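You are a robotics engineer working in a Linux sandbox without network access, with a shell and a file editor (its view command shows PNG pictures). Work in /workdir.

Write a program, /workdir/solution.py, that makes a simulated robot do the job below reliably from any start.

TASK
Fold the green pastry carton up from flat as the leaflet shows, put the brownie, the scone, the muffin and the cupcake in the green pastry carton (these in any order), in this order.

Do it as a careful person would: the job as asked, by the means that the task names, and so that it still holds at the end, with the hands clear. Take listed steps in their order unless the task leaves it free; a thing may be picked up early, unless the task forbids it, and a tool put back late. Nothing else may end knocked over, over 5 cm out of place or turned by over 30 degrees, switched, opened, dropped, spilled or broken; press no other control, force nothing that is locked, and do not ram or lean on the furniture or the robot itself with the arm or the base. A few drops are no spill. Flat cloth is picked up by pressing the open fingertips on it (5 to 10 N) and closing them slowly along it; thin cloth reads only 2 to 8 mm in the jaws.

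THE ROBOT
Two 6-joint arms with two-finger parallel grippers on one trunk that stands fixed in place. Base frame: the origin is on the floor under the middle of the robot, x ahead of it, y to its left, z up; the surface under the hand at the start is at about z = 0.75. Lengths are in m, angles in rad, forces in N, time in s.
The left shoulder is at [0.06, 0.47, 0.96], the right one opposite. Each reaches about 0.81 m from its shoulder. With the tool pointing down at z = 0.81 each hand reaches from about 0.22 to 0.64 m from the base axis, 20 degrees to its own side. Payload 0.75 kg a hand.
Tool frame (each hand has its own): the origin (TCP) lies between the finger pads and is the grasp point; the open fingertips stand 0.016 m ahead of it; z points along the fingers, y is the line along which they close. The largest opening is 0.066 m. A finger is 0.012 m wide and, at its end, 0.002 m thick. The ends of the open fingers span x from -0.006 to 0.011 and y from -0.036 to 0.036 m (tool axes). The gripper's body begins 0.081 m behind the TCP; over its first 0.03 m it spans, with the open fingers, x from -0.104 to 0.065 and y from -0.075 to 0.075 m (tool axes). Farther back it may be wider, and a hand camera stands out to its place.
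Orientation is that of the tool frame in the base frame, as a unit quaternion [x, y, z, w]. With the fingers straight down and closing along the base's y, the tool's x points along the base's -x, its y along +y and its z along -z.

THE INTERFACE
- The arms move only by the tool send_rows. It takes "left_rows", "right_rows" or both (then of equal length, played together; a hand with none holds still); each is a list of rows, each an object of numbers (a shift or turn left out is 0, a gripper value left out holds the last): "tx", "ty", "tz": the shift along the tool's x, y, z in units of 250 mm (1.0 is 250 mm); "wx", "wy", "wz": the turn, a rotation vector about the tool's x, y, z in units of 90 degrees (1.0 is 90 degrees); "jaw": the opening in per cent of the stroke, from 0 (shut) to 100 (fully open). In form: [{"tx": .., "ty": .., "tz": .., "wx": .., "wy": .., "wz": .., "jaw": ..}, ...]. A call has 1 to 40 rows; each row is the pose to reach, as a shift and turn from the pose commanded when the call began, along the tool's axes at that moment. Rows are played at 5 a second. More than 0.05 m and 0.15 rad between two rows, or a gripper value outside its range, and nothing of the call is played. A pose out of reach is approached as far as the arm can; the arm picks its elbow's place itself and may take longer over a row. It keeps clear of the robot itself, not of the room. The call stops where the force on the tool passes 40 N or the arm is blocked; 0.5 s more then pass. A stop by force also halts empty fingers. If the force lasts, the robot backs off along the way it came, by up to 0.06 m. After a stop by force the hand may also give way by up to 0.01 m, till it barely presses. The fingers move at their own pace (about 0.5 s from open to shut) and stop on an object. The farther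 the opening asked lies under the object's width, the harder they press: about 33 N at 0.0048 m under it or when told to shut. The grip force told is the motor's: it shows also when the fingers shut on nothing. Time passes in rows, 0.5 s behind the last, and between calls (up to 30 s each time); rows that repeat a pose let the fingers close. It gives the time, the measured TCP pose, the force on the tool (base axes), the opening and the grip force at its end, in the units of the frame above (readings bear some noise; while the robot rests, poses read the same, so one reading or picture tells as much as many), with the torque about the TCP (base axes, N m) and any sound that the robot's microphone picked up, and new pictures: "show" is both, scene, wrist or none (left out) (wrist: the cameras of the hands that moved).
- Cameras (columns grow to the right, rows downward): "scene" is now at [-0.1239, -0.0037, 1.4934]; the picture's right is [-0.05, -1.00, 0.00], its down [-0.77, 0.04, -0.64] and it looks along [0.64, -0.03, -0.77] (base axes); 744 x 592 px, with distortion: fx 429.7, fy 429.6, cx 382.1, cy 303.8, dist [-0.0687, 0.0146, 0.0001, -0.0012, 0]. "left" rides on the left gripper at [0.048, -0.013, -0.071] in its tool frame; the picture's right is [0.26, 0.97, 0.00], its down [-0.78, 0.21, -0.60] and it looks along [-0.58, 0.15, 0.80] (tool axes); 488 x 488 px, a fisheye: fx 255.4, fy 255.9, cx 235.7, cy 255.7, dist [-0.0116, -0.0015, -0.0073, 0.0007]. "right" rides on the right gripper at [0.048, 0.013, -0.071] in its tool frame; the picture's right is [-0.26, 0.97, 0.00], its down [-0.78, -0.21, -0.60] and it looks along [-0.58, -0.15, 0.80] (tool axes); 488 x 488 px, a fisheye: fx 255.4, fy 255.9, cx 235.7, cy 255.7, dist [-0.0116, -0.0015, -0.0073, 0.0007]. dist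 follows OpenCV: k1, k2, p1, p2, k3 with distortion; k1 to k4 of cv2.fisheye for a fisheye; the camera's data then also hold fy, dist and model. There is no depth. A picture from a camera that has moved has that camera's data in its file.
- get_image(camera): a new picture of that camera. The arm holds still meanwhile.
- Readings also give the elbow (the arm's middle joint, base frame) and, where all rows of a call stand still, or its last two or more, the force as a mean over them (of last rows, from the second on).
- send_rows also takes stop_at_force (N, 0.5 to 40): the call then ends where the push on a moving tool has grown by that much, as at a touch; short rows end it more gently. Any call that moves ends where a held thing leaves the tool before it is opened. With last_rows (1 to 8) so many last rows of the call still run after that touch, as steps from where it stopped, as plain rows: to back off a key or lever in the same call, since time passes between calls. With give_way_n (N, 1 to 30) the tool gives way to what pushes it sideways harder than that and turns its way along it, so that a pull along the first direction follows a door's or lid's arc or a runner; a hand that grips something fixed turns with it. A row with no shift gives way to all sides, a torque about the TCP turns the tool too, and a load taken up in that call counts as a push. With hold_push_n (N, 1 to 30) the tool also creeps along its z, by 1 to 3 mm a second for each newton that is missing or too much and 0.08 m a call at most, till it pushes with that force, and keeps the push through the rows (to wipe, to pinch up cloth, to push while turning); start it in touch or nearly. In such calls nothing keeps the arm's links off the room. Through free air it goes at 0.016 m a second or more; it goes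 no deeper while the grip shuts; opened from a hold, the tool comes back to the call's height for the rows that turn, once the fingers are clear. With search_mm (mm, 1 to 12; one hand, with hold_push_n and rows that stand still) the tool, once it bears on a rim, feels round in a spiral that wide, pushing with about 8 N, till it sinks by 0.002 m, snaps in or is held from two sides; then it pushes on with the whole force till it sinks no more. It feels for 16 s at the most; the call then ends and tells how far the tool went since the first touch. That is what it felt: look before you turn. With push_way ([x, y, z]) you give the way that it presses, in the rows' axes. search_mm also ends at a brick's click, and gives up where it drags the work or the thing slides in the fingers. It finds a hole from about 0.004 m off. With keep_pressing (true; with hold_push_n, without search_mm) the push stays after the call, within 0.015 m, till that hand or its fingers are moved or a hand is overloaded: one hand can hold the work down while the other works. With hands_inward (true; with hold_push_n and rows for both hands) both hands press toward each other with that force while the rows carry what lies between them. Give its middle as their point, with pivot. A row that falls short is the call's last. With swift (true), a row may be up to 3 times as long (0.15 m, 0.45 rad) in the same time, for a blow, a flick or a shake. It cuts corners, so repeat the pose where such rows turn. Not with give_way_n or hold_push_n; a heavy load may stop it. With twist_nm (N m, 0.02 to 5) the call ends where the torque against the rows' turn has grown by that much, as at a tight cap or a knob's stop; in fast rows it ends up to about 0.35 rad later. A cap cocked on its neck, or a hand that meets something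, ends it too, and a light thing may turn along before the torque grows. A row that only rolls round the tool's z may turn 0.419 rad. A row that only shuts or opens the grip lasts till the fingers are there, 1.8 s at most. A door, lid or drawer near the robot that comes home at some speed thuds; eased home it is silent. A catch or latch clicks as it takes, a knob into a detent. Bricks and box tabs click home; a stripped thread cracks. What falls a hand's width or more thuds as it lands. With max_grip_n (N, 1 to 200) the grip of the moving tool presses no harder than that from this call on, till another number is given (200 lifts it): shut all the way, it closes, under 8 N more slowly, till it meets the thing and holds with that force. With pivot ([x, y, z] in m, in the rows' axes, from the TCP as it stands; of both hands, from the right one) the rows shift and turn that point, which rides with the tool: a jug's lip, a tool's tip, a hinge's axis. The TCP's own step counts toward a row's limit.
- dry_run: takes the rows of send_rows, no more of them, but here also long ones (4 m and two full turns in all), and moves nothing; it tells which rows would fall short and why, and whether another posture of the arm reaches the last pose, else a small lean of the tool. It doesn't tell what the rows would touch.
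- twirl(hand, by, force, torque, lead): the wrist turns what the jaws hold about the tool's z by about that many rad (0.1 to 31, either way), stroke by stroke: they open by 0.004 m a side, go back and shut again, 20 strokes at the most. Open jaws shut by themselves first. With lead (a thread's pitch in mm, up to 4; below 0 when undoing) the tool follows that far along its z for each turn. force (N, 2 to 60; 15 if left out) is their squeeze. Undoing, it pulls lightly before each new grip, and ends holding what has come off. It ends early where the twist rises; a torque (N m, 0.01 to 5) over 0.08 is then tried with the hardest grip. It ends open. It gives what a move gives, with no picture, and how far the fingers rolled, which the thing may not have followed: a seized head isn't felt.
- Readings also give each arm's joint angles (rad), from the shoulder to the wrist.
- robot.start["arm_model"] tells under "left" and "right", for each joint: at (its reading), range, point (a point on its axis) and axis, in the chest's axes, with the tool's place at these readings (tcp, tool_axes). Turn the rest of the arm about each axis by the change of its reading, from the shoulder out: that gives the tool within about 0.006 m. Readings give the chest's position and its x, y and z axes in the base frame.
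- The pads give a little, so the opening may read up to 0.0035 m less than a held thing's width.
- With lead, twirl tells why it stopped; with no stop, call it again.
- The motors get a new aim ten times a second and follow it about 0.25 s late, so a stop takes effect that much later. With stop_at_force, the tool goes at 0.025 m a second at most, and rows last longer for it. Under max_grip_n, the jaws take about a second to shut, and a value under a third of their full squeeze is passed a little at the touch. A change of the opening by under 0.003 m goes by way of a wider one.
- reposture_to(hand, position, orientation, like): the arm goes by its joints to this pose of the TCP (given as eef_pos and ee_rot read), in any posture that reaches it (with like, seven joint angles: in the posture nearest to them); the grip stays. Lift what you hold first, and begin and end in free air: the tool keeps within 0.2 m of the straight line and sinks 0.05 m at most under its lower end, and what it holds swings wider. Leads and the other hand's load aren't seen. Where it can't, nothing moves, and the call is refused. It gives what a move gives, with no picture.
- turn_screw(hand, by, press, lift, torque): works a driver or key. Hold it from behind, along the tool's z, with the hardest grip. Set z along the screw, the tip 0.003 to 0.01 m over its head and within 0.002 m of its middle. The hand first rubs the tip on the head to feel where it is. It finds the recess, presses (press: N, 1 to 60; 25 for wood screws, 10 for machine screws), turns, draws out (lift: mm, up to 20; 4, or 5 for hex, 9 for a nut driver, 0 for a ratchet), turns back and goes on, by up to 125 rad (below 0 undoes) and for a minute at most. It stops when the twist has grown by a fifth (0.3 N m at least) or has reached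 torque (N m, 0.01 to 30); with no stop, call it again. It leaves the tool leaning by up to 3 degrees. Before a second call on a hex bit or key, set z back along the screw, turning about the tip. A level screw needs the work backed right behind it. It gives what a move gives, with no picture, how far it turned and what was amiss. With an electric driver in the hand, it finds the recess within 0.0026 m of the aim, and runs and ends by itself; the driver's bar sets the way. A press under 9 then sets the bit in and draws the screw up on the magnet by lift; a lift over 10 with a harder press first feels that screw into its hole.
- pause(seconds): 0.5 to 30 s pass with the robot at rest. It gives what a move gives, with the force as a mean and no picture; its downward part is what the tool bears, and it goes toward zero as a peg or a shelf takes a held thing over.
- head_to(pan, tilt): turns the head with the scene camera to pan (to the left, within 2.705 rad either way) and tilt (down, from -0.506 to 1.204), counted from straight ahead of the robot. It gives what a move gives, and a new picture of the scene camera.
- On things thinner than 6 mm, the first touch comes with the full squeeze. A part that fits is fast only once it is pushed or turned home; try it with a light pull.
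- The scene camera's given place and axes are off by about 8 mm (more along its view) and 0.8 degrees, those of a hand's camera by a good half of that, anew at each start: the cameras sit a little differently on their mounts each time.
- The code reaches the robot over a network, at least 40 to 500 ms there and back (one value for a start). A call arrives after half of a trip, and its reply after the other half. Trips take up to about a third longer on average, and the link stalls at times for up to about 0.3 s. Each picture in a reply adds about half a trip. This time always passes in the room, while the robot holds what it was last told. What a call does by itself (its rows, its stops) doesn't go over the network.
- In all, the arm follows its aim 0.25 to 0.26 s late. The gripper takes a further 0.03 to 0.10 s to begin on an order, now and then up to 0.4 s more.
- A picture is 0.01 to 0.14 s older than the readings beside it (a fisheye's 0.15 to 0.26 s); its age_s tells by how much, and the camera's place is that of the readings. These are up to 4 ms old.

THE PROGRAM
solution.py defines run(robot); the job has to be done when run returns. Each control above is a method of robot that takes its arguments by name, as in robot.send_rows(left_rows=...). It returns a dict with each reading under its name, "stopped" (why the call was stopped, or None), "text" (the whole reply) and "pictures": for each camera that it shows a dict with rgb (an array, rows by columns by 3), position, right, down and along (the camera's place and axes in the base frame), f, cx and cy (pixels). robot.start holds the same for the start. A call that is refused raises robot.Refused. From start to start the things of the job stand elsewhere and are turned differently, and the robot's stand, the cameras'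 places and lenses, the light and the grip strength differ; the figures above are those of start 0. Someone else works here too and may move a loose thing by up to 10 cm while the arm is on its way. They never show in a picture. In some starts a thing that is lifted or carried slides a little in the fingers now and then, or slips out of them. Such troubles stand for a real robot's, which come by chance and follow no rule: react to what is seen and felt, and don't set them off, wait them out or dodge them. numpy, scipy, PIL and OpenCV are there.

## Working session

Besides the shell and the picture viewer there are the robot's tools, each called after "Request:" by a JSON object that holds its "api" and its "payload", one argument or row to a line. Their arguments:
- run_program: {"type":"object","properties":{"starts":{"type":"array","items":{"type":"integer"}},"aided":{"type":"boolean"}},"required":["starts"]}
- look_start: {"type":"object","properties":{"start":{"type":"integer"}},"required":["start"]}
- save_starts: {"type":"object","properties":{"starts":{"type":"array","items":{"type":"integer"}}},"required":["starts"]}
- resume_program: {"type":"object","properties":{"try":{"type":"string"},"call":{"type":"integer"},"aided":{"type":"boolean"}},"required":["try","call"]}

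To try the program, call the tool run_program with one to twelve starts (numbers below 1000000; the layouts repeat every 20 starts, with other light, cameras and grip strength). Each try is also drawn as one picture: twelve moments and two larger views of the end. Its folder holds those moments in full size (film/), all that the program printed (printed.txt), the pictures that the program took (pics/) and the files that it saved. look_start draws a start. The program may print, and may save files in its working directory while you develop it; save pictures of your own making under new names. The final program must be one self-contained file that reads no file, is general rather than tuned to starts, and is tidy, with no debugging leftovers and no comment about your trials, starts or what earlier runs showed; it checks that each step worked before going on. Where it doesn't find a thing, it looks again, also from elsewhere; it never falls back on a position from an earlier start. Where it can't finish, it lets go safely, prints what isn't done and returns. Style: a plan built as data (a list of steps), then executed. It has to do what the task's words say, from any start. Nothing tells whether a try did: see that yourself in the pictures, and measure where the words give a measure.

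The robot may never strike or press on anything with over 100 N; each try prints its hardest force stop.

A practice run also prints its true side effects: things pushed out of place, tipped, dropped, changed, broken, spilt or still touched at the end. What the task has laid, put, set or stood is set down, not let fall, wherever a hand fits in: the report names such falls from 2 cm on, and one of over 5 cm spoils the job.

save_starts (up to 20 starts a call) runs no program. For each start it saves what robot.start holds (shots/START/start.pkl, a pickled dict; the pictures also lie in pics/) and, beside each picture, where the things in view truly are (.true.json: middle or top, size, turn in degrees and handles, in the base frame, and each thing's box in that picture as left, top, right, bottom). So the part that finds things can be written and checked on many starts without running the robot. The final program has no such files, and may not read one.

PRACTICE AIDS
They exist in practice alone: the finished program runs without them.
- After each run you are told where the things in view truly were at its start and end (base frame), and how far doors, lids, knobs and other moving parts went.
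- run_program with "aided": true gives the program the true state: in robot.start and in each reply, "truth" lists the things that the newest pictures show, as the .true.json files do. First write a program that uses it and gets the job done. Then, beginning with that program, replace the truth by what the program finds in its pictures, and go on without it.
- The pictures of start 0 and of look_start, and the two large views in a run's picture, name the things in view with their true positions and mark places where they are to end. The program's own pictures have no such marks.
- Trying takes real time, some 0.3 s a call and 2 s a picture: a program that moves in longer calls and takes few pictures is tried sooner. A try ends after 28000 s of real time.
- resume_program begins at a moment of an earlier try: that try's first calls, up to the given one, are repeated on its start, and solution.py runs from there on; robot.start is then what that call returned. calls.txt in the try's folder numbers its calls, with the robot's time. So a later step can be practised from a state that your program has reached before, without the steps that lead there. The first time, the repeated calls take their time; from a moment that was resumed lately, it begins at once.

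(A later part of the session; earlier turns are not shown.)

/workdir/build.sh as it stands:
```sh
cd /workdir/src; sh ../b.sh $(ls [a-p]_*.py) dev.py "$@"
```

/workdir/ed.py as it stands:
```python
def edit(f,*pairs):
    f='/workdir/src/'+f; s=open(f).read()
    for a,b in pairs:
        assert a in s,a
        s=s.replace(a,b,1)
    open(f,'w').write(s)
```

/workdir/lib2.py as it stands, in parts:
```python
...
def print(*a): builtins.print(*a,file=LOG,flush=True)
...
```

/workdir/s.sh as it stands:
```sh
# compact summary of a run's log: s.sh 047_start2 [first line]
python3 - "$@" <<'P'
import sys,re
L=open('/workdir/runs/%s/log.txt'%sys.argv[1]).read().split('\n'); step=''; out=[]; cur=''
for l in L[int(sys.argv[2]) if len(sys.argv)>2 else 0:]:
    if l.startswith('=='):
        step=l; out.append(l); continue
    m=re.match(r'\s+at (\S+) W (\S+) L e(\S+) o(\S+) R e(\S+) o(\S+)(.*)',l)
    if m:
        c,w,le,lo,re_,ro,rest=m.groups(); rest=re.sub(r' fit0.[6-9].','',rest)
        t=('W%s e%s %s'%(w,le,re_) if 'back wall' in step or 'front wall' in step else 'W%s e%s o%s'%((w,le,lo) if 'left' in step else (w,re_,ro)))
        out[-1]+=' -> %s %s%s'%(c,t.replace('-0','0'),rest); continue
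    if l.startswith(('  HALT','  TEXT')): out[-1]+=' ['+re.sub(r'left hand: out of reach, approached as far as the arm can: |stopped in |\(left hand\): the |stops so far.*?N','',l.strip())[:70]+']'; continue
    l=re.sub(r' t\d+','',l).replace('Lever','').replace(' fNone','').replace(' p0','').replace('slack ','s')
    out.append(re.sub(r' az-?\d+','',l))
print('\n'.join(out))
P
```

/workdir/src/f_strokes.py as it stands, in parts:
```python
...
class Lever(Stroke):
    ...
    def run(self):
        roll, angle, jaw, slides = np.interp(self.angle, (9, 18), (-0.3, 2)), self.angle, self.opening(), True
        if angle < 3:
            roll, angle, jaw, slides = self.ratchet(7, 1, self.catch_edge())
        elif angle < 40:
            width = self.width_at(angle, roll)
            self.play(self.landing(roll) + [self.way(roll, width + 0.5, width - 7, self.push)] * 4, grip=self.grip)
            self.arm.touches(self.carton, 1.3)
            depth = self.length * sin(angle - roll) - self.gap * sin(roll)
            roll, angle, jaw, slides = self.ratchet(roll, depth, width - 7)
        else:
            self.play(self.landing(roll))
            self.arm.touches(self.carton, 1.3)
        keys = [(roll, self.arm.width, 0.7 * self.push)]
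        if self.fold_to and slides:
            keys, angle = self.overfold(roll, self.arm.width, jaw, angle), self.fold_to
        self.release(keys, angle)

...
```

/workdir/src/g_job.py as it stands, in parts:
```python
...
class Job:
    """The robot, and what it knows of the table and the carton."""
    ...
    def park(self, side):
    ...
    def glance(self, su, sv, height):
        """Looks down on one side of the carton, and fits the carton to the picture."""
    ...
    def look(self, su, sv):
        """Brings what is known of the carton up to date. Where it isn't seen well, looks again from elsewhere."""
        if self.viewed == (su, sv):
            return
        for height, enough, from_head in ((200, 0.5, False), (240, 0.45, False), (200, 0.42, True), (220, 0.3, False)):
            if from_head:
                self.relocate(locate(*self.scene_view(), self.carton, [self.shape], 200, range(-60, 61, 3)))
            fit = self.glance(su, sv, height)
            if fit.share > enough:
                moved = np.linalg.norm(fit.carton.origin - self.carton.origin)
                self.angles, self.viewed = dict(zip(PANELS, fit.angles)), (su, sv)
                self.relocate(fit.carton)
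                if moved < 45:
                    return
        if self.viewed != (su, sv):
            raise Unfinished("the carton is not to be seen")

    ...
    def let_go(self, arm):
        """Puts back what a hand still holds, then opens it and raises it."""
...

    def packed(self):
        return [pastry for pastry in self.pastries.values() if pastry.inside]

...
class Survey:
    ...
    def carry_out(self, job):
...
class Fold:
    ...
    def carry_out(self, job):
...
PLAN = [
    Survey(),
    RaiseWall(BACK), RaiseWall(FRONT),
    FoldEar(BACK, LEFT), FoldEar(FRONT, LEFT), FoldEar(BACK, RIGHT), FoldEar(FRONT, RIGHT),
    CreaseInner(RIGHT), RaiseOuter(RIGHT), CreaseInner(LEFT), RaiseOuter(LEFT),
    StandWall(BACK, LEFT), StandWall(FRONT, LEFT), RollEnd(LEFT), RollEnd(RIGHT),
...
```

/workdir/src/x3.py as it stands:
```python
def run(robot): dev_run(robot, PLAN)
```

View /workdir/v/a.png

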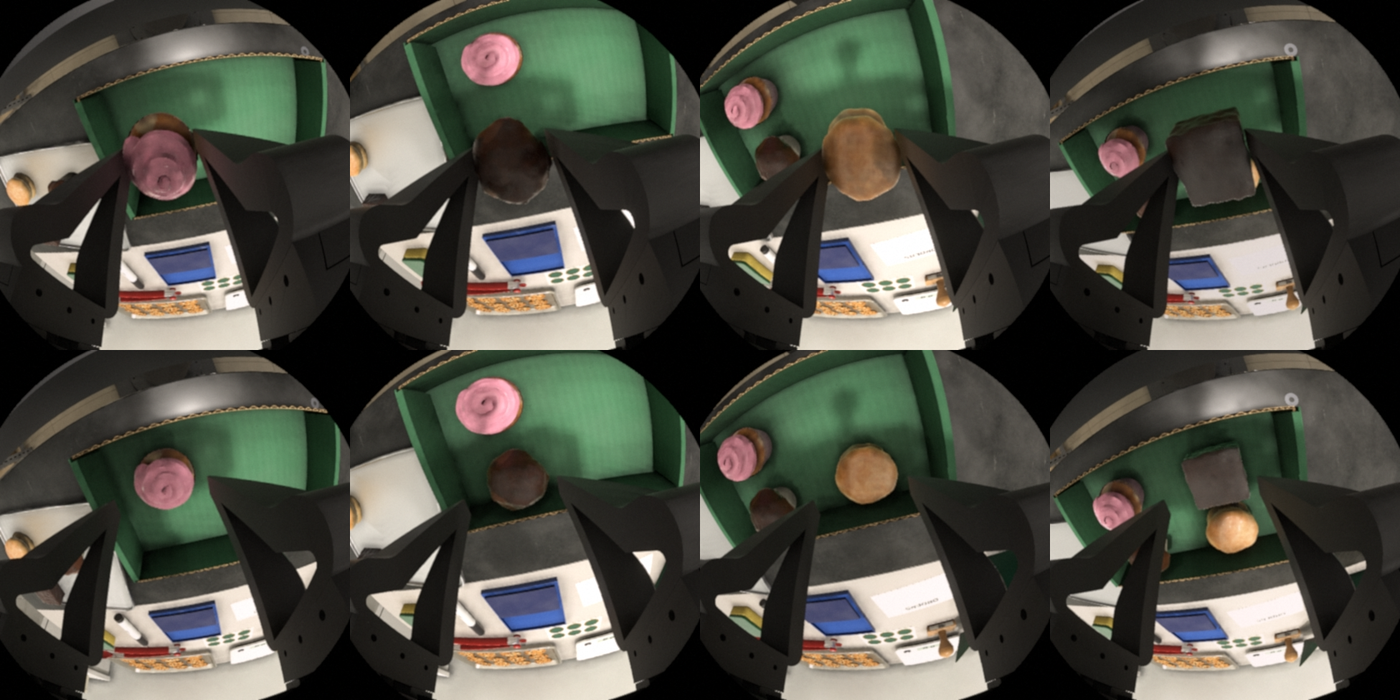

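```bash
cd /workdir; python3 - <<'P'
from ed import edit
edit('f_strokes.py',("        if angle < 3:\n","        if angle < 4.5:\n"))
edit('g_job.py',('''            fit = self.glance(su, sv, height)
''','''            try:
                fit = self.glance(su, sv, height)
            except Halt:
                continue
'''),
('''    def packed(self):''','''    def stand_back(self):
        for side, arm in self.arms.items():
            if arm.holding:
                self.let_go(arm)
            try:
                self.park(side)
            except Halt:
                continue

    def packed(self):'''))
open('src/g_job.py','a').write('''

def run(robot):
    job = Job(robot)
    for index, step in enumerate(PLAN):
        try:
            step.carry_out(job)
        except (Unfinished, Halt) as trouble:
            job.stand_back()
            print(f"Could not {step.text}: {trouble}.")
            print("Not done: " + "; ".join(later.text for later in PLAN[index:]) + ".")
            return
    print("The carton is folded and the four pastries are in it.")
''')
P
sh build.sh x3.py; cp -r src old/src_1945
```

```text
(no output)
```

Request:
{"api": "run_program", "payload": {
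  "starts": [22,30,23,34],
  "aided": true
}}

```text
start 22: the program ran to its end; ended at 1530 s after 650 calls; force stops 3, the hardest at 44 N; side effects: none; picture: runs/062_start22/film.png
truly, at the start (base frame, m): green pastry carton middle [0.285, 0.171, 0.751], turned -86.0 degrees; brownie middle [0.352, -0.206, 0.767], turned -102.0 degrees; green pastry carton inside top [0.289, 0.171, 0.752], turned -86.0 degrees; scone middle [0.264, -0.187, 0.77], turned -92.0 degrees; muffin middle [0.284, -0.099, 0.776], turned -87.0 degrees; cupcake middle [0.372, -0.118, 0.78], turned -97.0 degrees; steel platter middle [0.318, -0.153, 0.755], turned -102.0 degrees; ink pad middle [0.499, -0.155, 0.757], turned -90.0 degrees; marker pen middle [0.53, -0.27, 0.759], turned -2.0 degrees; green pastry carton back wall middle [0.367, 0.177, 0.751], turned to 0.0 degrees (shut 90.0, open 0.0); green pastry carton right inner wall middle [0.297, 0.003, 0.751], turned to 0.0 degrees (shut 90.0, open 0.0); green pastry carton right outer wall middle [0.294, 0.049, 0.751], turned to 0.0 degrees (shut 90.0, open 0.0); green pastry carton right back ear middle [0.374, 0.052, 0.751], turned to 0.0 degrees (shut 90.0, open 0.0); ink pad lid middle [0.571, -0.155, 0.752], turned to 180.0 degrees (shut 0.0, open 180.0); green pastry carton right wall top middle [0.296, 0.026, 0.751], turned to 0.0 degrees (shut 90.0, open 0.0); order card middle [0.5, 0.0, 0.75], turned -88.0 degrees
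truly, at the end (base frame, m): green pastry carton middle [0.372, 0.139, 0.751], turned -89.0 degrees; brownie middle [0.352, -0.208, 0.767], turned -102.0 degrees; green pastry carton inside top [0.376, 0.139, 0.752], turned -89.0 degrees; scone middle [0.264, -0.189, 0.77], turned -92.0 degrees; muffin middle [0.283, -0.101, 0.776], turned -87.0 degrees; cupcake middle [0.371, -0.12, 0.78], turned -97.0 degrees; green pastry carton right wall top middle [0.373, 0.04, 0.793], turned to 91.5 degrees (shut 90.0, open 0.0); green pastry carton right outer wall middle [0.373, 0.038, 0.772], turned to 89.3 degrees (shut 90.0, open 0.0); green pastry carton front wall middle [0.311, 0.138, 0.772], turned to 89.2 degrees (shut 90.0, open 0.0); green pastry carton back wall middle [0.434, 0.14, 0.772], turned to 86.2 degrees (shut 90.0, open 0.0); order card middle [0.5, 0.0, 0.75], turned -88.0 degrees; green pastry carton left wall top middle [0.37, 0.238, 0.793], turned to 89.1 degrees (shut 90.0, open 0.0); green pastry carton left inner wall middle [0.371, 0.235, 0.773], turned to 89.9 degrees (shut 90.0, open 0.0); green pastry carton left outer wall middle [0.37, 0.24, 0.772], turned to 89.3 degrees (shut 90.0, open 0.0); green pastry carton left back ear middle [0.407, 0.238, 0.772], turned to 89.5 degrees (shut 90.0, open 0.0); open cake box middle [0.528, 0.155, 0.784], turned -94.0 degrees
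truly, parts that move: green pastry carton back wall turns from 90 (shut) to 0 (open) degrees: 0 at the start, 0 to 152.2 on the way, 86.2 at the end; green pastry carton right inner wall turns from 90 (shut) to 0 (open) degrees: 0 at the start, -0.2 to 107.7 on the way, 87.5 at the end; green pastry carton right outer wall turns from 90 (shut) to 0 (open) degrees: 0 at the start, -12.1 to 117.2 on the way, 89.3 at the end; green pastry carton right back ear turns from 90 (shut) to 0 (open) degrees: 0 at the start, -29.2 to 153.9 on the way, 89.5 at the end; ink pad lid turns from 0 (shut) to 180 (open) degrees: 180 at the start, 180 to 180 on the way, 180 at the end; green pastry carton right wall top turns from 90 (shut) to 0 (open) degrees: 0 at the start, -0.3 to 100.1 on the way, 91.5 at the end; green pastry carton front wall turns from 90 (shut) to 0 (open) degrees: 0 at the start, 0 to 153.8 on the way, 89.2 at the end; green pastry carton right front ear turns from 90 (shut) to 0 (open) degrees: 0 at the start, -40.9 to 153.9 on the way, 89.5 at the end

start 30: the program ran to its end; ended at 1367 s after 484 calls; force stops 0; side effects: none; picture: runs/062_start30/film.png
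truly, at the start (base frame, m): green pastry carton middle [0.421, 0.205, 0.751], turned -113.0 degrees; brownie middle [0.466, -0.231, 0.767], turned -99.0 degrees; green pastry carton inside top [0.425, 0.204, 0.752], turned -113.0 degrees; scone middle [0.377, -0.216, 0.77], turned -89.0 degrees; muffin middle [0.391, -0.127, 0.776], turned -84.0 degrees; cupcake middle [0.48, -0.142, 0.78], turned -94.0 degrees; steel platter middle [0.429, -0.179, 0.755], turned -99.0 degrees; green pastry carton right front ear middle [0.298, 0.123, 0.751], turned to 0.0 degrees (shut 90.0, open 0.0); green pastry carton front wall middle [0.346, 0.238, 0.751], turned to 0.0 degrees (shut 90.0, open 0.0); green pastry carton right outer wall middle [0.373, 0.093, 0.751], turned to 0.0 degrees (shut 90.0, open 0.0); green pastry carton right wall top middle [0.363, 0.072, 0.751], turned to 0.0 degrees (shut 90.0, open 0.0); green pastry carton right inner wall middle [0.354, 0.051, 0.751], turned to 0.0 degrees (shut 90.0, open 0.0); green pastry carton right back ear middle [0.445, 0.059, 0.751], turned to 0.0 degrees (shut 90.0, open 0.0); green pastry carton back wall middle [0.496, 0.172, 0.751], turned to 0.0 degrees (shut 90.0, open 0.0); ink pad middle [0.599, -0.155, 0.757], turned -90.0 degrees; green pastry carton left front ear middle [0.397, 0.352, 0.751], turned to 0.0 degrees (shut 90.0, open 0.0)
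truly, at the end (base frame, m): green pastry carton middle [0.364, 0.042, 0.751], turned -89.0 degrees; brownie middle [0.397, 0.001, 0.765], turned -179.0 degrees; green pastry carton inside top [0.368, 0.042, 0.752], turned -89.0 degrees; scone middle [0.34, 0.0, 0.768], turned -129.0 degrees; muffin middle [0.342, 0.088, 0.774], turned -106.0 degrees; cupcake middle [0.394, 0.087, 0.778], turned -104.0 degrees; pastry carton leaflet middle [0.426, 0.657, 0.883], turned -87.0 degrees; sponge middle [0.63, -0.37, 0.766]; open cake box middle [0.634, 0.408, 0.784], turned -82.0 degrees; steel platter middle [0.429, -0.179, 0.755], turned -99.0 degrees
truly, parts that move: green pastry carton right front ear turns from 90 (shut) to 0 (open) degrees: 0 at the start, -36.9 to 146.4 on the way, 89.5 at the end; green pastry carton front wall turns from 90 (shut) to 0 (open) degrees: 0 at the start, -0.1 to 153 on the way, 88.6 at the end; green pastry carton right outer wall turns from 90 (shut) to 0 (open) degrees: 0 at the start, -10.6 to 112.8 on the way, 89.3 at the end; green pastry carton right wall top turns from 90 (shut) to 0 (open) degrees: 0 at the start, -0.2 to 87.2 on the way, 85.4 at the end; green pastry carton right inner wall turns from 90 (shut) to 0 (open) degrees: 0 at the start, 0 to 99.1 on the way, 93.6 at the end; green pastry carton right back ear turns from 90 (shut) to 0 (open) degrees: 0 at the start, -32.8 to 146 on the way, 89.5 at the end; green pastry carton back wall turns from 90 (shut) to 0 (open) degrees: 0 at the start, 0 to 152.8 on the way, 86.8 at the end; green pastry carton left front ear turns from 90 (shut) to 0 (open) degrees: 0 at the start, -37.1 to 155.8 on the way, 89.5 at the end

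start 23: the program ran to its end; ended at 1223 s after 518 calls; force stops 4, the hardest at 46 N; side effects: none; picture: runs/062_start23/film.png
truly, at the start (base frame, m): green pastry carton middle [0.333, 0.318, 0.751], turned -99.0 degrees; brownie middle [0.384, -0.059, 0.767], turned -76.0 degrees; green pastry carton inside top [0.337, 0.318, 0.752], turned -99.0 degrees; scone middle [0.297, -0.082, 0.77], turned -66.0 degrees; muffin middle [0.274, 0.005, 0.776], turned -61.0 degrees; cupcake middle [0.361, 0.028, 0.78], turned -71.0 degrees; steel platter middle [0.329, -0.027, 0.755], turned -76.0 degrees; green pastry carton back wall middle [0.414, 0.306, 0.751], turned to 0.0 degrees (shut 90.0, open 0.0); ink pad middle [0.499, -0.005, 0.757], turned -90.0 degrees; green pastry carton front wall middle [0.252, 0.331, 0.751], turned to 0.0 degrees (shut 90.0, open 0.0); green pastry carton right outer wall middle [0.314, 0.198, 0.751], turned to 0.0 degrees (shut 90.0, open 0.0); green pastry carton right back ear middle [0.393, 0.183, 0.751], turned to 0.0 degrees (shut 90.0, open 0.0); green pastry carton right wall top middle [0.311, 0.175, 0.751], turned to 0.0 degrees (shut 90.0, open 0.0); marker pen middle [0.53, -0.12, 0.759], turned -2.0 degrees; green pastry carton left outer wall middle [0.352, 0.439, 0.751], turned to 0.0 degrees (shut 90.0, open 0.0); open cake box middle [0.528, 0.305, 0.784], turned -94.0 degrees
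truly, at the end (base frame, m): green pastry carton middle [0.293, 0.196, 0.751], turned -89.0 degrees; brownie middle [0.326, 0.241, 0.765], turned 11.0 degrees; green pastry carton inside top [0.297, 0.196, 0.752], turned -89.0 degrees; scone middle [0.272, 0.24, 0.768], turned -26.0 degrees; muffin middle [0.323, 0.154, 0.774], turned -26.0 degrees; cupcake middle [0.28, 0.153, 0.778], turned -30.0 degrees; open cake box middle [0.524, 0.56, 0.784], turned -87.0 degrees; green pastry carton left wall top middle [0.292, 0.295, 0.793], turned to 87.8 degrees (shut 90.0, open 0.0); pastry carton leaflet middle [0.323, 0.816, 0.883], turned -86.0 degrees; green pastry carton left outer wall middle [0.292, 0.297, 0.772], turned to 89.3 degrees (shut 90.0, open 0.0); green pastry carton left inner wall middle [0.292, 0.292, 0.773], turned to 91.4 degrees (shut 90.0, open 0.0); green pastry carton left front ear middle [0.257, 0.294, 0.771], turned to 89.5 degrees (shut 90.0, open 0.0); left open cake box lid middle [0.638, 0.566, 0.787], turned to -120.0 degrees (shut 90.0, open -25.0); left open cake box right dust flap middle [0.651, 0.487, 0.804], turned to 57.6 degrees (shut 89.0, open 0.0); open cake box middle [0.536, 0.304, 0.784], turned -92.0 degrees; left open cake box left dust flap middle [0.643, 0.644, 0.804], turned to 61.6 degrees (shut 89.0, open 0.0)
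truly, parts that move: green pastry carton back wall turns from 90 (shut) to 0 (open) degrees: 0 at the start, 0 to 156.2 on the way, 89.8 at the end; green pastry carton front wall turns from 90 (shut) to 0 (open) degrees: 0 at the start, 0 to 153.9 on the way, 88.4 at the end; green pastry carton right outer wall turns from 90 (shut) to 0 (open) degrees: 0 at the start, -4.6 to 119 on the way, 89.3 at the end; green pastry carton right back ear turns from 90 (shut) to 0 (open) degrees: 0 at the start, -49.6 to 155.3 on the way, 89.5 at the end; green pastry carton right wall top turns from 90 (shut) to 0 (open) degrees: 0 at the start, -0.7 to 99.8 on the way, 85.5 at the end; green pastry carton left outer wall turns from 90 (shut) to 0 (open) degrees: 0 at the start, -0.1 to 117.8 on the way, 89.3 at the end; green pastry carton right front ear turns from 90 (shut) to 0 (open) degrees: 0 at the start, -35.2 to 155.1 on the way, 89.5 at the end; green pastry carton right inner wall turns from 90 (shut) to 0 (open) degrees: 0 at the start, -0.5 to 109.8 on the way, 93.5 at the end

start 34: the program ran to its end; ended at 1553 s after 658 calls; force stops 3, the hardest at 44 N; side effects: none; picture: runs/062_start34/film.png
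truly, at the start (base frame, m): green pastry carton middle [0.41, 0.129, 0.751], turned -69.0 degrees; brownie middle [0.382, -0.252, 0.767], turned -171.0 degrees; green pastry carton inside top [0.414, 0.131, 0.752], turned -69.0 degrees; scone middle [0.368, -0.163, 0.77], turned -161.0 degrees; muffin middle [0.457, -0.149, 0.776], turned -156.0 degrees; cupcake middle [0.471, -0.238, 0.78], turned -166.0 degrees; green pastry carton front wall middle [0.333, 0.1, 0.751], turned to 0.0 degrees (shut 90.0, open 0.0); steel platter middle [0.42, -0.201, 0.755], turned -171.0 degrees; green pastry carton right front ear middle [0.379, -0.016, 0.751], turned to 0.0 degrees (shut 90.0, open 0.0); green pastry carton left front ear middle [0.291, 0.217, 0.751], turned to 0.0 degrees (shut 90.0, open 0.0); green pastry carton right outer wall middle [0.453, 0.015, 0.751], turned to 0.0 degrees (shut 90.0, open 0.0); green pastry carton left outer wall middle [0.367, 0.243, 0.751], turned to 0.0 degrees (shut 90.0, open 0.0); green pastry carton right wall top middle [0.462, -0.007, 0.751], turned to 0.0 degrees (shut 90.0, open 0.0); green pastry carton left wall top middle [0.359, 0.265, 0.751], turned to 0.0 degrees (shut 90.0, open 0.0); green pastry carton right inner wall middle [0.47, -0.028, 0.751], turned to 0.0 degrees (shut 90.0, open 0.0); green pastry carton back wall middle [0.487, 0.158, 0.751], turned to 0.0 degrees (shut 90.0, open 0.0)
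truly, at the end (base frame, m): green pastry carton middle [0.357, 0.016, 0.751], turned -88.0 degrees; brownie middle [0.388, 0.056, 0.765], turned -168.0 degrees; green pastry carton inside top [0.361, 0.016, 0.752], turned -88.0 degrees; scone middle [0.391, -0.026, 0.768], turned 169.0 degrees; muffin middle [0.337, -0.027, 0.774], turned -174.0 degrees; cupcake middle [0.34, 0.058, 0.778], turned 156.0 degrees; pastry carton leaflet middle [0.408, 0.577, 0.883], turned -92.0 degrees; sponge middle [0.63, -0.42, 0.766]; steel platter middle [0.42, -0.201, 0.755], turned -171.0 degrees; marker pen middle [0.63, -0.32, 0.759], turned -2.0 degrees; open cake box middle [0.624, 0.36, 0.784], turned -87.0 degrees
truly, parts that move: green pastry carton front wall turns from 90 (shut) to 0 (open) degrees: 0 at the start, 0 to 151.4 on the way, 91.6 at the end; green pastry carton right front ear turns from 90 (shut) to 0 (open) degrees: 0 at the start, -31.1 to 145.2 on the way, 89.6 at the end; green pastry carton left front ear turns from 90 (shut) to 0 (open) degrees: 0 at the start, -30.4 to 148.9 on the way, 89.6 at the end; green pastry carton right outer wall turns from 90 (shut) to 0 (open) degrees: 0 at the start, -11.4 to 119.1 on the way, 89.3 at the end; green pastry carton left outer wall turns from 90 (shut) to 0 (open) degrees: 0 at the start, -4.8 to 114 on the way, 89.3 at the end; green pastry carton right wall top turns from 90 (shut) to 0 (open) degrees: 0 at the start, -0.5 to 105.5 on the way, 89.2 at the end; green pastry carton left wall top turns from 90 (shut) to 0 (open) degrees: 0 at the start, -0.7 to 107.7 on the way, 87.1 at the end; green pastry carton right inner wall turns from 90 (shut) to 0 (open) degrees: 0 at the start, -0.1 to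 119.6 on the way, 89.8 at the end
```

```bash
cd /workdir; for r in runs/062*; do echo $r; tail -3 $r/log.txt | cut -c1-200; done
```

```text
runs/062_start22
    at 359,132,-0 W 85/89 L e86/88 o90/107/71 R e102/103 o88/74/68 fit0.91 C-1=179
FAILED Unfinished('the flap does not stay up')
end #650 t1530 real 2415
runs/062_start23
== check that all pastries are in the carton #516 t1220 real 1907
 #518 t1223 find_pastries [] carton 284,191,-0 cupcake [-12. -43.] true [-14. -43.] foot2 tilt0; muffin [ 31. -44.] true [ 29. -42.] foot2 tilt0; scone [-19.  43.] true [-20.  44.] foot2 tilt0; browni
end #518 t1223 real 1912
runs/062_start30
== check that all pastries are in the carton #482 t1361 real 2036
 #484 t1366 find_pastries [] carton 353,37,1 cupcake [32. 44.] true [31. 44.] foot2 tilt0; muffin [-24.  46.] true [-21.  46.] foot2 tilt0; scone [-22. -42.] true [-25. -42.] foot2 tilt0; brownie [ 36
end #484 t1366 real 2042
runs/062_start34
== check that all pastries are in the carton #656 t1548 real 2389
 #658 t1553 find_pastries [] carton 343,4,1 cupcake [-13.  41.] true [-16.  42.] foot2 tilt0; muffin [-20. -41.] true [-21. -43.] foot2 tilt0; scone [ 36. -42.] true [ 33. -43.] foot2 tilt0; brownie [
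end #658 t1553 real 2396
```

```bash
cd /workdir; sh s.sh 062_start22 | cut -c1-210
```

```text
== find the flat carton #0 t0 real 0
 #13 calibrate left [ 0.  -0.6  0.5 -3.8  1.4 -1.7] [-0.8  0.8  4. ] at [271.4 163.6   3.5]
  shares 77 79 72 56 65 55 66 55 69 76
  cal [ 0.  -0.6  0.5 -3.8  1.4 -1.7] [-0.8  0.8  4. ] carton 271.4 163.6 3.5 true 284.6 170.6 4.3 room 429 366 -46 -13
== raise the back wall #13 t30 real 48 -> 271,164,3 W-1/2 e0/0 1/2
 #14 (77,-98 gap5 a1 r40) s40 -> 271,165,3 W-2/2 e0/0 4/2
 #20 (77,-98 gap5 a4 r40) s40 -> 280,174,-2 W-1/1 e0/0 20/2
 #27 (61,-120 gap21 a10 r35) s32 -> 277,175,-3 W12/-1 e1/0 28/2
 #35 (61,0 gap21 a12 r37) s31 -> 262,175,-1 W17/-1 e1/0 25/2
 #44 (61,0 gap22 a17 r37) s17 -> 251,176,-1 W28/-1 e0/0 24/2
 #52 (61,0 gap25 a28 r37) s5 [TEXT #58 ["left hand out of reach, approached as far as the arm can: r] [HALT out of reach, approached as far as the arm can: row 2 (row 2] [HALT row 3 force on the tool passed i] 
 #62 Drag(275,160,-0 ) s21 -> 272,155,-1 W35/-1 e0/0 25/2
 #66 (61,0 gap28 a35 r34 f136) s11 -> 264,155,-2 W59/-1 e-1/0 21/2
 #74 Carry(288,159,0 1) s65 -> 274,154,1 W59/-1 e-1/0 21/2
 #79 Carry(290,158,0 1) s55 -> 275,155,1 W59/-1 e-1/0 21/2
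 #84 Carry(287,159,0 1) s54 -> 270,155,2 W59/-1 e-1/0 21/2
 #89 (61,0 gap40 a59 r34 f156) s-3 [TEXT #95 ["left hand out of reach, approached as far as the arm can: r] [HALT out of reach, approached as far as the arm can: row 3 (row 3] -> 259,160,2 W61/-1 e-1/0 21/2
 #99 Carry(295,156,0 1) s71 -> 282,153,0 W60/-1 e-1/0 21/2
 #104 Carry(298,157,0 1) s48 -> 282,153,1 W60/-1 e-1/0 21/2
 #109 Carry(298,157,0 1) s48 -> 283,154,1 W60/-1 e-1/0 21/2
 #114 (61,0 gap41 a60 r34 f158) s1 [TEXT #121 ["left hand out of reach, approached as far as the arm can: ] [HALT out of reach, approached as far as the arm can: row 2 (row 2] -> 261,147,1 W76/-1 e-1/0 2/2
 #125 Carry(309,159,0 1) s70 -> 307,155,-0 W79/7 e-1/0 2/1 OFF-2,1 W-1=0
 #130 (61,0 gap45 a79 r34 f164) s13 -> 292,150,-1 W82/7 e-4/0 -3/1 W-1=0
 #138 Carry(308,158,0 1) s53 -> 307,157,-0 W82/3 e-4/0 -3/1
 #143 (61,0 gap45 a82 r34 f164) s13 -> 294,153,-0 W86/3 e-12/0 -5/1
== raise the front wall #152 t352 real 561 -> 295,154,0 W85/1 e-10/1 -5/1
 #153 Carry(335,158,0 1) s52 -> 331,156,-0 W83/0 e-8/2 -5/1
 #158 (-77,-98 gap5 a1 r40) s12 -> 333,153,-3 W84/0 e-6/2 -5/11
 #165 (-77,-98 gap5 a11 r40) s8 -> 338,149,-8 W82/0 e-2/2 -5/19 E+1+1=-12
 #173 Carry(346,157,0 1) s6 -> 344,156,-0 W84/-1 e-2/2 -5/20 E+1+1=-12
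 #178 (-61,-120 gap21 a9 r35) s14 -> 342,159,-1 W83/12 e-2/2 -5/23 E+1+1=-12
 #186 (-61,0 gap21 a12 r37) s11 [HALT row 2 force on the tool passed i] -> 345,159,-1 W83/30 e-2/1 -5/22 E+1+1=-12
 #198 (-61,0 gap26 a30 r37) s19 -> 349,159,-1 W84/54 e-2/1 -5/24 E+1+1=-12
 #206 (-61,0 gap37 a54 r34 f153) s4 -> 355,160,-1 W85/73 e-1/0 -5/-2 E+1+1=-12
 #215 Carry(331,156,0 -1) s30 -> 338,155,0 W83/73 e0/0 -5/-2 E+1+1=-12
 #220 (-61,0 gap45 a73 r34 f162) s8 -> 345,155,2 W84/82 e0/-13 -5/-8 E+1+1=-12
 #228 Carry(329,159,0 -1) s24 -> 328,161,0 W84/82 e0/-13 -5/-8 E+1+1=-12
 #233 (-61,0 gap45 a82 r34 f165) s18 -> 334,161,1 W82/86 e-1/-19 -5/-18 fit0.57 E+1+1=-12
== fold in the left back ear #241 t555 real 875 -> 334,159,0 W84/84 e-13/-20 o2/-2/2
 #242 Carry(306,159,0 1) s12 -> 308,159,1 W85/84 e-13/-20 o2/-2/0
 #247 EarSweep s15 -> 311,154,1 W71/84 e78/-20 o2/-2/-1
== fold in the left front ear #253 t589 real 927
 #253 Drag(347,158,1 ) s70 -> 348,157,2 W71/84 e78/-20 o1/-1/0
 #257 EarSweep s15 -> 348,156,4 W71/75 e78/80 o1/-1/0
== fold in the right back ear #263 t620 real 971 -> 348,158,4 W67/75 e-5/-14 o2/-1/0
 #264 Drag(304,158,4 ) s67 -> 306,158,4 W68/75 e-5/-14 o1/-1/0
 #268 EarSweep s11 -> 308,164,4 W67/75 e73/-14 o2/-3/1
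== fold in the right front ear #274 t655 real 1028
 #274 Drag(348,156,4 ) s66 -> 345,150,4 W67/77 e73/-15 o2/-2/-1
 #278 EarSweep s20 -> 344,153,3 W67/76 e73/79 o1/-1/0
== crease the right inner wall #284 t687 real 1080
 #284 Carry(344,165,0 -1) s21 -> 347,164,0 W67/85 e73/78 o2/-3/1
 #289 (0,-148 gap21 a-2 r36) s8 [HALT row 3 held thing left the tool;] -> 348,167,1 W71/85 e69/79 o1/-2/2
 #298 (0,-148 gap21 a0 r36) s11 [HALT row 3 held thing left the tool;] -> 348,167,1 W70/85 e72/79 o2/-1/0
 #306 (0,-148 gap21 a-1 r36) s11 -> 347,175,1 W70/85 e67/79 o1/1/17
 #313 (0,-148 gap21 a18 r26 f80) s20 -> 351,180,-1 W70/85 e67/79 o1/0/19
 #320 (0,-148 gap21 a19 r26 f80) s24 [HALT row 3 held thing left the tool;] -> 354,185,-3 W70/85 e67/79 o0/1/31
 #329 (0,-148 gap21 a32 r26 f80) s32 -> 353,189,-3 W70/85 e67/79 o0/0/35
 #336 (0,-148 gap27 a36 r18) s39 -> 355,217,-2 W69/85 e65/78 o0/0/49
 #346 (0,-148 gap27 a48 r18) s65 -> 355,221,-2 W68/84 e74/79 o3/46/43
== raise the right end wall #354 t856 real 1368
 #354 (0,-101 gap10 a3 r46 p14) s13 -> 352,225,-3 W73/84 e73/78 o22/54/43
 #362 (0,-101 gap19 a22 r42 f118 p14) s10 -> 348,232,-2 W80/73 e73/80 o51/46/44
 #371 (0,-101 gap32 a51 r42 f118 p14) s11 -> 346,235,-2 W73/70 e77/84 o60/44/44 W+1=68
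== crease the left inner wall #379 t918 real 1471 -> 346,234,-2 W70/68 e77/78 o1/0/1 fit0.50 -> 345,232,-2 W70/67 e77/78 o2/-2/2 E+1-1=83
 #381 Carry(337,96,0 -1) s16 -> 340,100,1 W73/86 e76/78 o0/0/1 W+1=68
 #386 (0,148 gap21 a1 r36) s27 [HALT row 3 held thing left the tool;] -> 348,79,1 W78/85 e67/79 o1/2/10
 #395 (0,148 gap21 a12 r26 f80) s48 -> 348,78,1 W78/86 e66/80 o-1/5/15
 #402 (0,148 gap21 a20 r26 f80) s49 -> 349,76,0 W75/86 e67/80 o-2/-1/30 fit0.50
 #409 (0,148 gap21 a29 r26 f80) s52 [HALT row 14 held thing left the tool;] -> 350,70,0 W75/86 e66/80 o-2/0/31 fit0.50 -> 350,69,0 W74/86 e65/79 o-1/-2/31 fit0.52
 #417 (0,148 gap21 a30 r26 f80) s59 [HALT row 3 held thing left the tool;] -> 350,63,0 W78/86 e64/80 o-3/0/32
 #425 (0,148 gap21 a32 r26 f80) s65 [HALT row 3 held thing left the tool;] -> 351,53,-0 W77/85 e64/79 o-1/0/33
 #434 (0,148 gap21 a33 r26 f80) s68 -> 347,49,-1 W74/86 e65/80 o-2/-2/45 fit0.50 -> 348,48,-1 W74/85 e64/80 o-2/1/40 fit0.48
 #442 (0,148 gap27 a41 r18) s67 -> 344,49,-1 W73/86 e69/78 o1/48/40 fit0.47 -> 345,49,-1 W73/85 e69/78 o1/44/43 fit0.51
== raise the left end wall #451 t1114 real 1767
 #451 (0,101 gap10 a1 r46 p-14) s71 [HALT row 2 force on the tool passed i] -> 345,48,-1 W73/84 e78/79 o26/49/41 fit0.46 E+1-1=82 -> 345,47,-1 W73/83 e78/79 o25/49/41 fit0.52
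 #463 (0,101 gap20 a25 r42 f118 p-14) s64 -> 345,56,-1 W71/69 e81/81 o80/4/50 fit0.41 OFF1,-12 E+1-1=84 O+1=62 C+1=72 -> 346,45,-1 W66/67 e96/108 o65/25/47 fit0.36 E+1+1=83 E-1+1=83 -> 345,48,-1 W71/70 e81/78 o
== stand the back wall upright #476 t1188 real 1881
 #476 Carry(301,96,0 1) s-8 -> 302,92,-0 W86/69 e81/76 98/110 fit0.50 E-1-1=85
== stand the front wall upright #481 t1204 real 1901
 #481 Carry(350,96,0 1) s46 -> 348,96,-0 W86/68 e81/76 100/113 fit0.42 OFF-0,2 -> 348,95,-0 W86/67 e81/77 95/112 OFF-0,3
 #487 (-61,0 gap22 a67 r6 f91) s28 -> 351,112,0 W84/86 e84/84 84/113 fit0.35 OFF1,-14 O+1=61 C+1=72 -> 352,96,-0 W86/85 e81/77 102/105 fit0.50 OFF0,3
 #495 (-61,0 gap22 a85 r6 f99) s34 -> 354,118,0 W84/86 e87/87 106/106 fit0.23 OFF1,-20 O+1=60 C+1=72 -> 354,111,0 W84/86 e84/84 102/107 fit0.38 OFF1,-13 O+1=60 C+1=72 -> 354,118,0 W84/86 e87/87 103/107 fit0.23 
== roll the left end over and lock it #507 t1289 real 2038
 #507 RollOver s62 -> 354,111,0 W86/87 e87/87 o88/85/79 fit0.42 C+1=179 -> 354,111,0 W86/87 e87/87 o88/86/79 fit0.53 C+1=179
 #528 Press s54 [TEXT #531 ['heard: click, click']] -> 353,111,0 W85/88 e87/87 o88/88/82 fit0.45 -> 353,110,0 W85/87 e87/87 o88/88/82 fit0.55
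== roll the right end over and lock it #534 t1349 real 2137 -> 354,111,0 W90/86 e103/103 o58/43/40
 #535 RollOver s26 [TEXT #547 ['heard: click, click']] -> 357,113,0 W93/89 e103/103 o89/41/39 W+1=86 C-1=180
 #551 RollOver s30 -> 357,118,-0 W90/89 e103/103 o89/74/68 C-1=179
 #570 RollOver s26 -> 359,121,0 W86/89 e103/103 o88/74/68 C-1=179
 #586 RollOver s29 -> 359,123,0 W86/89 e102/103 o88/74/68 C-1=179
 #602 RollOver s31 -> 359,125,0 W86/89 e102/103 o88/73/67 C-1=179
 #618 RollOver s37 -> 360,127,0 W86/89 e102/103 o88/74/68 C-1=179
 #634 RollOver s35 -> 359,132,-0 W85/89 e102/103 o88/74/68 C-1=179
FAILED Unfinished('the flap does not stay up')
end #650 real 2415
```

```bash
cd /workdir; sh s.sh 062_start34 | cut -c1-190 | grep -v "find_close\|take\|find_carton\|set_down\|find_pastries"; grep -h "out of reach" runs/062_start22/log.txt | head -2 | cut -c1-400
```

```text
== find the flat carton #0 t0 real 0
 #13 calibrate left [ 0.  -0.5  0.5 -3.6  0.1  0.1] [-0.7  2.8 -4.4] at [401.  120.2  19.3]
  shares 84 81 81 78 70 66 87 75 78 84
  cal [ 0.  -0.5  0.5 -3.6  0.1  0.1] [-0.7  2.8 -4.4] carton 401.0 120.2 19.3 true 410.0 129.2 20.9 room 535 330 -106 -10
== raise the back wall #13 t32 real 52 -> 401,120,19 W-2/2 e2/0 0/-1
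 #14 Drag(401,96,19 ) s105 -> 409,100,20 W-2/2 e2/0 -1/0
 #18 (77,98 gap5 a2 r40) s4 -> 411,99,20 W-1/2 e19/0 -2/0
 #25 (61,120 gap21 a9 r35) s19 -> 410,99,20 W15/1 e20/0 -1/-1
 #33 (61,0 gap21 a15 r37) s4 -> 409,99,21 W32/2 e17/0 0/0
 #41 (61,0 gap26 a32 r34 f133) s10 -> 402,95,22 W62/1 e10/0 0/1
 #50 Carry(402,111,0 1) s36 -> 391,107,1 W61/0 e10/0 0/2
 #55 (61,0 gap41 a61 r34 f159) s43 -> 385,107,1 W79/2 e-4/0 -10/1
 #64 (61,0 gap45 a79 r34 f163) s62 -> 376,106,1 W84/1 e-4/0 -10/1
== raise the front wall #72 t184 real 297 -> 376,106,1 W83/-3 e-3/2 -10/3
 #73 (-77,-98 gap5 a3 r40) s21 -> 381,103,-2 W83/4 e-3/0 -10/18 W-1=-0
 #80 Carry(401,119,0 1) s56 -> 399,117,-0 W83/0 e-2/1 -10/19
 #85 (-61,-120 gap21 a10 r35 p14) s16 -> 398,118,-1 W83/11 e-2/1 -10/23
 #93 (-61,-120 gap21 a23 r35 p14) s16 -> 398,119,-1 W83/18 e-2/1 -10/26
 #101 (-61,0 gap22 a18 r37) s14 [HALT row 2 force on the tool passed i] -> 402,118,-1 W82/32 e-2/1 -10/27
 #112 (-61,0 gap26 a32 r34 f133) s23 -> 409,117,-0 W83/59 e-1/-1 -10/24
 #120 (-61,0 gap40 a59 r34 f157) s36 -> 417,117,0 W83/74 e-2/-2 -10/-3
 #129 (-61,0 gap45 a74 r34 f162) s27 -> 426,117,1 W82/82 e-3/-10 -10/-4
 #137 (-61,0 gap45 a82 r34 f164) s21 -> 434,118,1 W80/85 e-2/-13 -10/-4
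== fold in the left back ear #146 t360 real 579 -> 434,117,1 W82/84 e-5/-14 o3/-1/0
 #147 Carry(398,109,0 -1) s117 -> 401,113,1 W82/84 e-5/-14 o3/-2/-1
 #152 EarSweep s29 [HALT row 1 held thing left the tool;] -> 406,94,-2 W72/84 e77/-13 o1/-1/0
== fold in the left front ear #161 t397 real 637
 #161 EarSweep s34 -> 405,88,-1 W69/74 e77/78 o2/-1/0
== fold in the right back ear #167 t417 real 668 -> 406,88,-1 W69/74 e-9/-4 o2/-1/0
 #168 Carry(390,108,0 -1) s102 -> 394,107,-1 W69/84 e-9/-4 o2/-1/-1 O+1=0
 #173 EarSweep s23 [HALT row 12 held thing left the tool;] -> 393,115,4 W69/84 e72/-4 o2/-1/0 O+1=0
== fold in the right front ear #181 t458 real 729
 #181 EarSweep s24 [HALT row 12 held thing left the tool;] -> 390,132,-6 W69/79 e71/75 o0/-1/1
== crease the right inner wall #189 t478 real 758
 #189 (0,-148 gap21 a-0 r36) s2 [HALT row 20 held thing left the tool;] -> 390,135,-6 W70/80 e69/75 o0/0/2 O+1=0
 #196 (0,-148 gap21 a2 r36) s4 -> 394,138,-8 W70/84 e69/75 o0/2/21 O+1=0
 #203 (0,-148 gap21 a23 r26 f80) s9 [HALT row 3 held thing left the tool;] -> 395,143,-8 W70/85 e70/75 o-1/3/26 O+1=0
 #211 (0,-148 gap21 a28 r26 f80) s14 [HALT row 2 held thing left the tool;] -> 395,146,-8 W70/84 e69/75 o0/1/27 O+1=0
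 #220 (0,-148 gap21 a28 r26 f80) s15 [HALT row 2 held thing left the tool;] -> 395,147,-8 W70/85 e69/75 o0/0/29 O+1=0
 #229 (0,-148 gap21 a29 r26 f80) s16 [HALT row 1 held thing left the tool;] -> 396,149,-7 W70/85 e69/75 o-1/1/30 O+1=0
 #238 (0,-148 gap21 a31 r26 f80) s17 [HALT row 1 held thing left the tool;] -> 396,154,-7 W70/85 e70/75 o0/1/32 O+1=0
 #247 (0,-148 gap21 a33 r26 f80) s21 [HALT row 3 held thing left the tool;] -> 396,159,-7 W70/85 e69/75 o0/0/35 O+1=0
 #255 (0,-148 gap27 a35 r18) s28 -> 395,163,-8 W72/85 e69/71 o0/49/36 O+1=-0
== raise the right end wall #263 t642 real 1004
 #263 (0,-101 gap10 a0 r46) s54 -> 396,164,-9 W71/80 e70/74 o23/49/38 O+1=0
 #271 (0,-101 gap20 a23 r42 f118) s51 -> 396,166,-9 W66/70 e74/72 o63/23/45 E-1-1=80 O+1=1
== crease the left inner wall #279 t686 real 1080 -> 395,164,-9 W69/66 e75/77 o2/-2/0
 #280 Carry(395,60,0 -1) s78 -> 398,62,-0 W69/84 e75/77 o2/-2/-1
 #285 (0,148 gap21 a-3 r36) s30 [HALT row 1 held thing left the tool;] -> 412,44,4 W74/84 e70/77 o2/5/9
 #295 (0,148 gap21 a13 r26 f80) s47 -> 413,40,3 W73/84 e68/78 o1/2/15
 #302 (0,148 gap21 a18 r26 f80) s51 -> 415,38,3 W73/84 e67/78 o0/2/28
 #309 (0,148 gap21 a30 r26 f80) s54 [HALT row 1 held thing left the tool;] -> 416,33,2 W76/84 e66/78 o0/2/30
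 #318 (0,148 gap21 a32 r26 f80) s60 -> 416,29,2 W75/85 e64/78 o-1/2/39
 #325 (0,148 gap27 a41 r18) s69 -> 413,23,2 W75/84 e66/75 o1/39/50
== raise the left end wall #333 t820 real 1309
 #333 (0,101 gap10 a1 r46 p-14) s19 -> 414,23,2 W75/82 e77/78 o23/50/38
 #341 (0,101 gap20 a23 r42 f118 p-14) s15 [HALT out of reach] -> 414,20,2 W76/78 e90/91 o47/44/38 E+1+1=77 E-1+1=78
 #350 (0,101 gap31 a47 r42 f118 p-14) s2 [HALT out of reach] -> 414,17,3 W76/77 e91/91 o48/45/37 E+1+1=77 E-1+1=78
 #358 Carry(394,37,0 -1) s49 -> 397,39,-0 W76/84 e84/86 o46/43/38
 #363 (0,101 gap30 a46 r42 f118 p-14) s31 -> 396,31,0 W69/69 e85/86 o59/43/40
== stand the back wall upright #371 t913 real 1454
 #371 Carry(372,55,0 -1) s74 -> 375,53,-0 W69/85 e82/86 83/86
 #376 (61,0 gap22 a69 r6 f91) s27 -> 372,52,-0 W83/84 e82/86 87/86
 #383 (61,0 gap22 a83 r6 f99) s30 -> 370,51,-1 W83/84 e82/86 86/87
== stand the front wall upright #390 t958 real 1523
 #390 (-61,0 gap22 a84 r6 f91) s10 -> 374,51,-1 W83/85 e82/86 87/86
 #397 (-61,0 gap22 a85 r6 f99) s14 -> 379,52,-0 W83/85 e81/87 86/86
== roll the left end over and lock it #404 t991 real 1567
 #404 RollOver s70 [TEXT #422 ['heard: click, click']] -> 377,49,-1 W84/85 e84/84 o88/86/81 C+1=180
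== roll the right end over and lock it #424 t1025 real 1618 -> 378,49,-1 W84/85 e90/90 o59/24/39 fit1.00
 #425 Carry(370,137,0 -1) s78 -> 372,140,-0 W85/89 e92/93 o55/22/45 OFF-0,-3
 #430 RollOver s30 -> 376,146,-0 W89/88 e92/93 o62/55/51
 #451 RollOver s54 [HALT row 4 force on the tool passed i] -> 378,135,-0 W89/89 e92/93 o59/56/53 fit1.00
 #467 RollOver s42 [HALT row 4 force on the tool passed i] -> 381,124,-0 W90/90 e92/93 o60/55/52
 #483 RollOver s32 -> 382,130,-1 W90/92 e92/87 o89/86/81 C-1=179
 #502 Press s47 [TEXT #505 ['heard: click, click']] -> 382,130,-1 W90/91 e92/87 o88/88/82
== slide the carton up to the platter #507 t1192 real 1856
 #510 Carry(345,8,0 -1) s84 -> 346,6,-0 W90/92 e90/90 o92/94/85 OFF-1,3
== put the cupcake in the carton #515 t1221 real 1891
 #526 calibrate right [ 0.   1.5 -1.4 -4.7 -3.  -0.2] [-1.5 -2.8  4.2] at [381.8   7.8   0.9]
  shares 91 78 93 72 100 78 55 87 72 75 98
== put the muffin in the carton #540 t1298 real 2000
  shares 95
== put the scone in the carton #554 t1324 real 2040
  shares 26 34 48 37 38 40 35 35 24 44
== put the brownie in the carton #607 t1438 real 2219
  shares 32 40 42 45 50 40 34
== check that all pastries are in the carton #656 t1548 real 2389
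end #658 real 2396

  TEXT #58 ["left hand out of reach, approached as far as the arm can: row 2 (row 2: the arm would meet the robot's body; short by 0.003 m and 0.052 rad)"]
  HALT out of reach, approached as far as the arm can: row 2 (row 2
```

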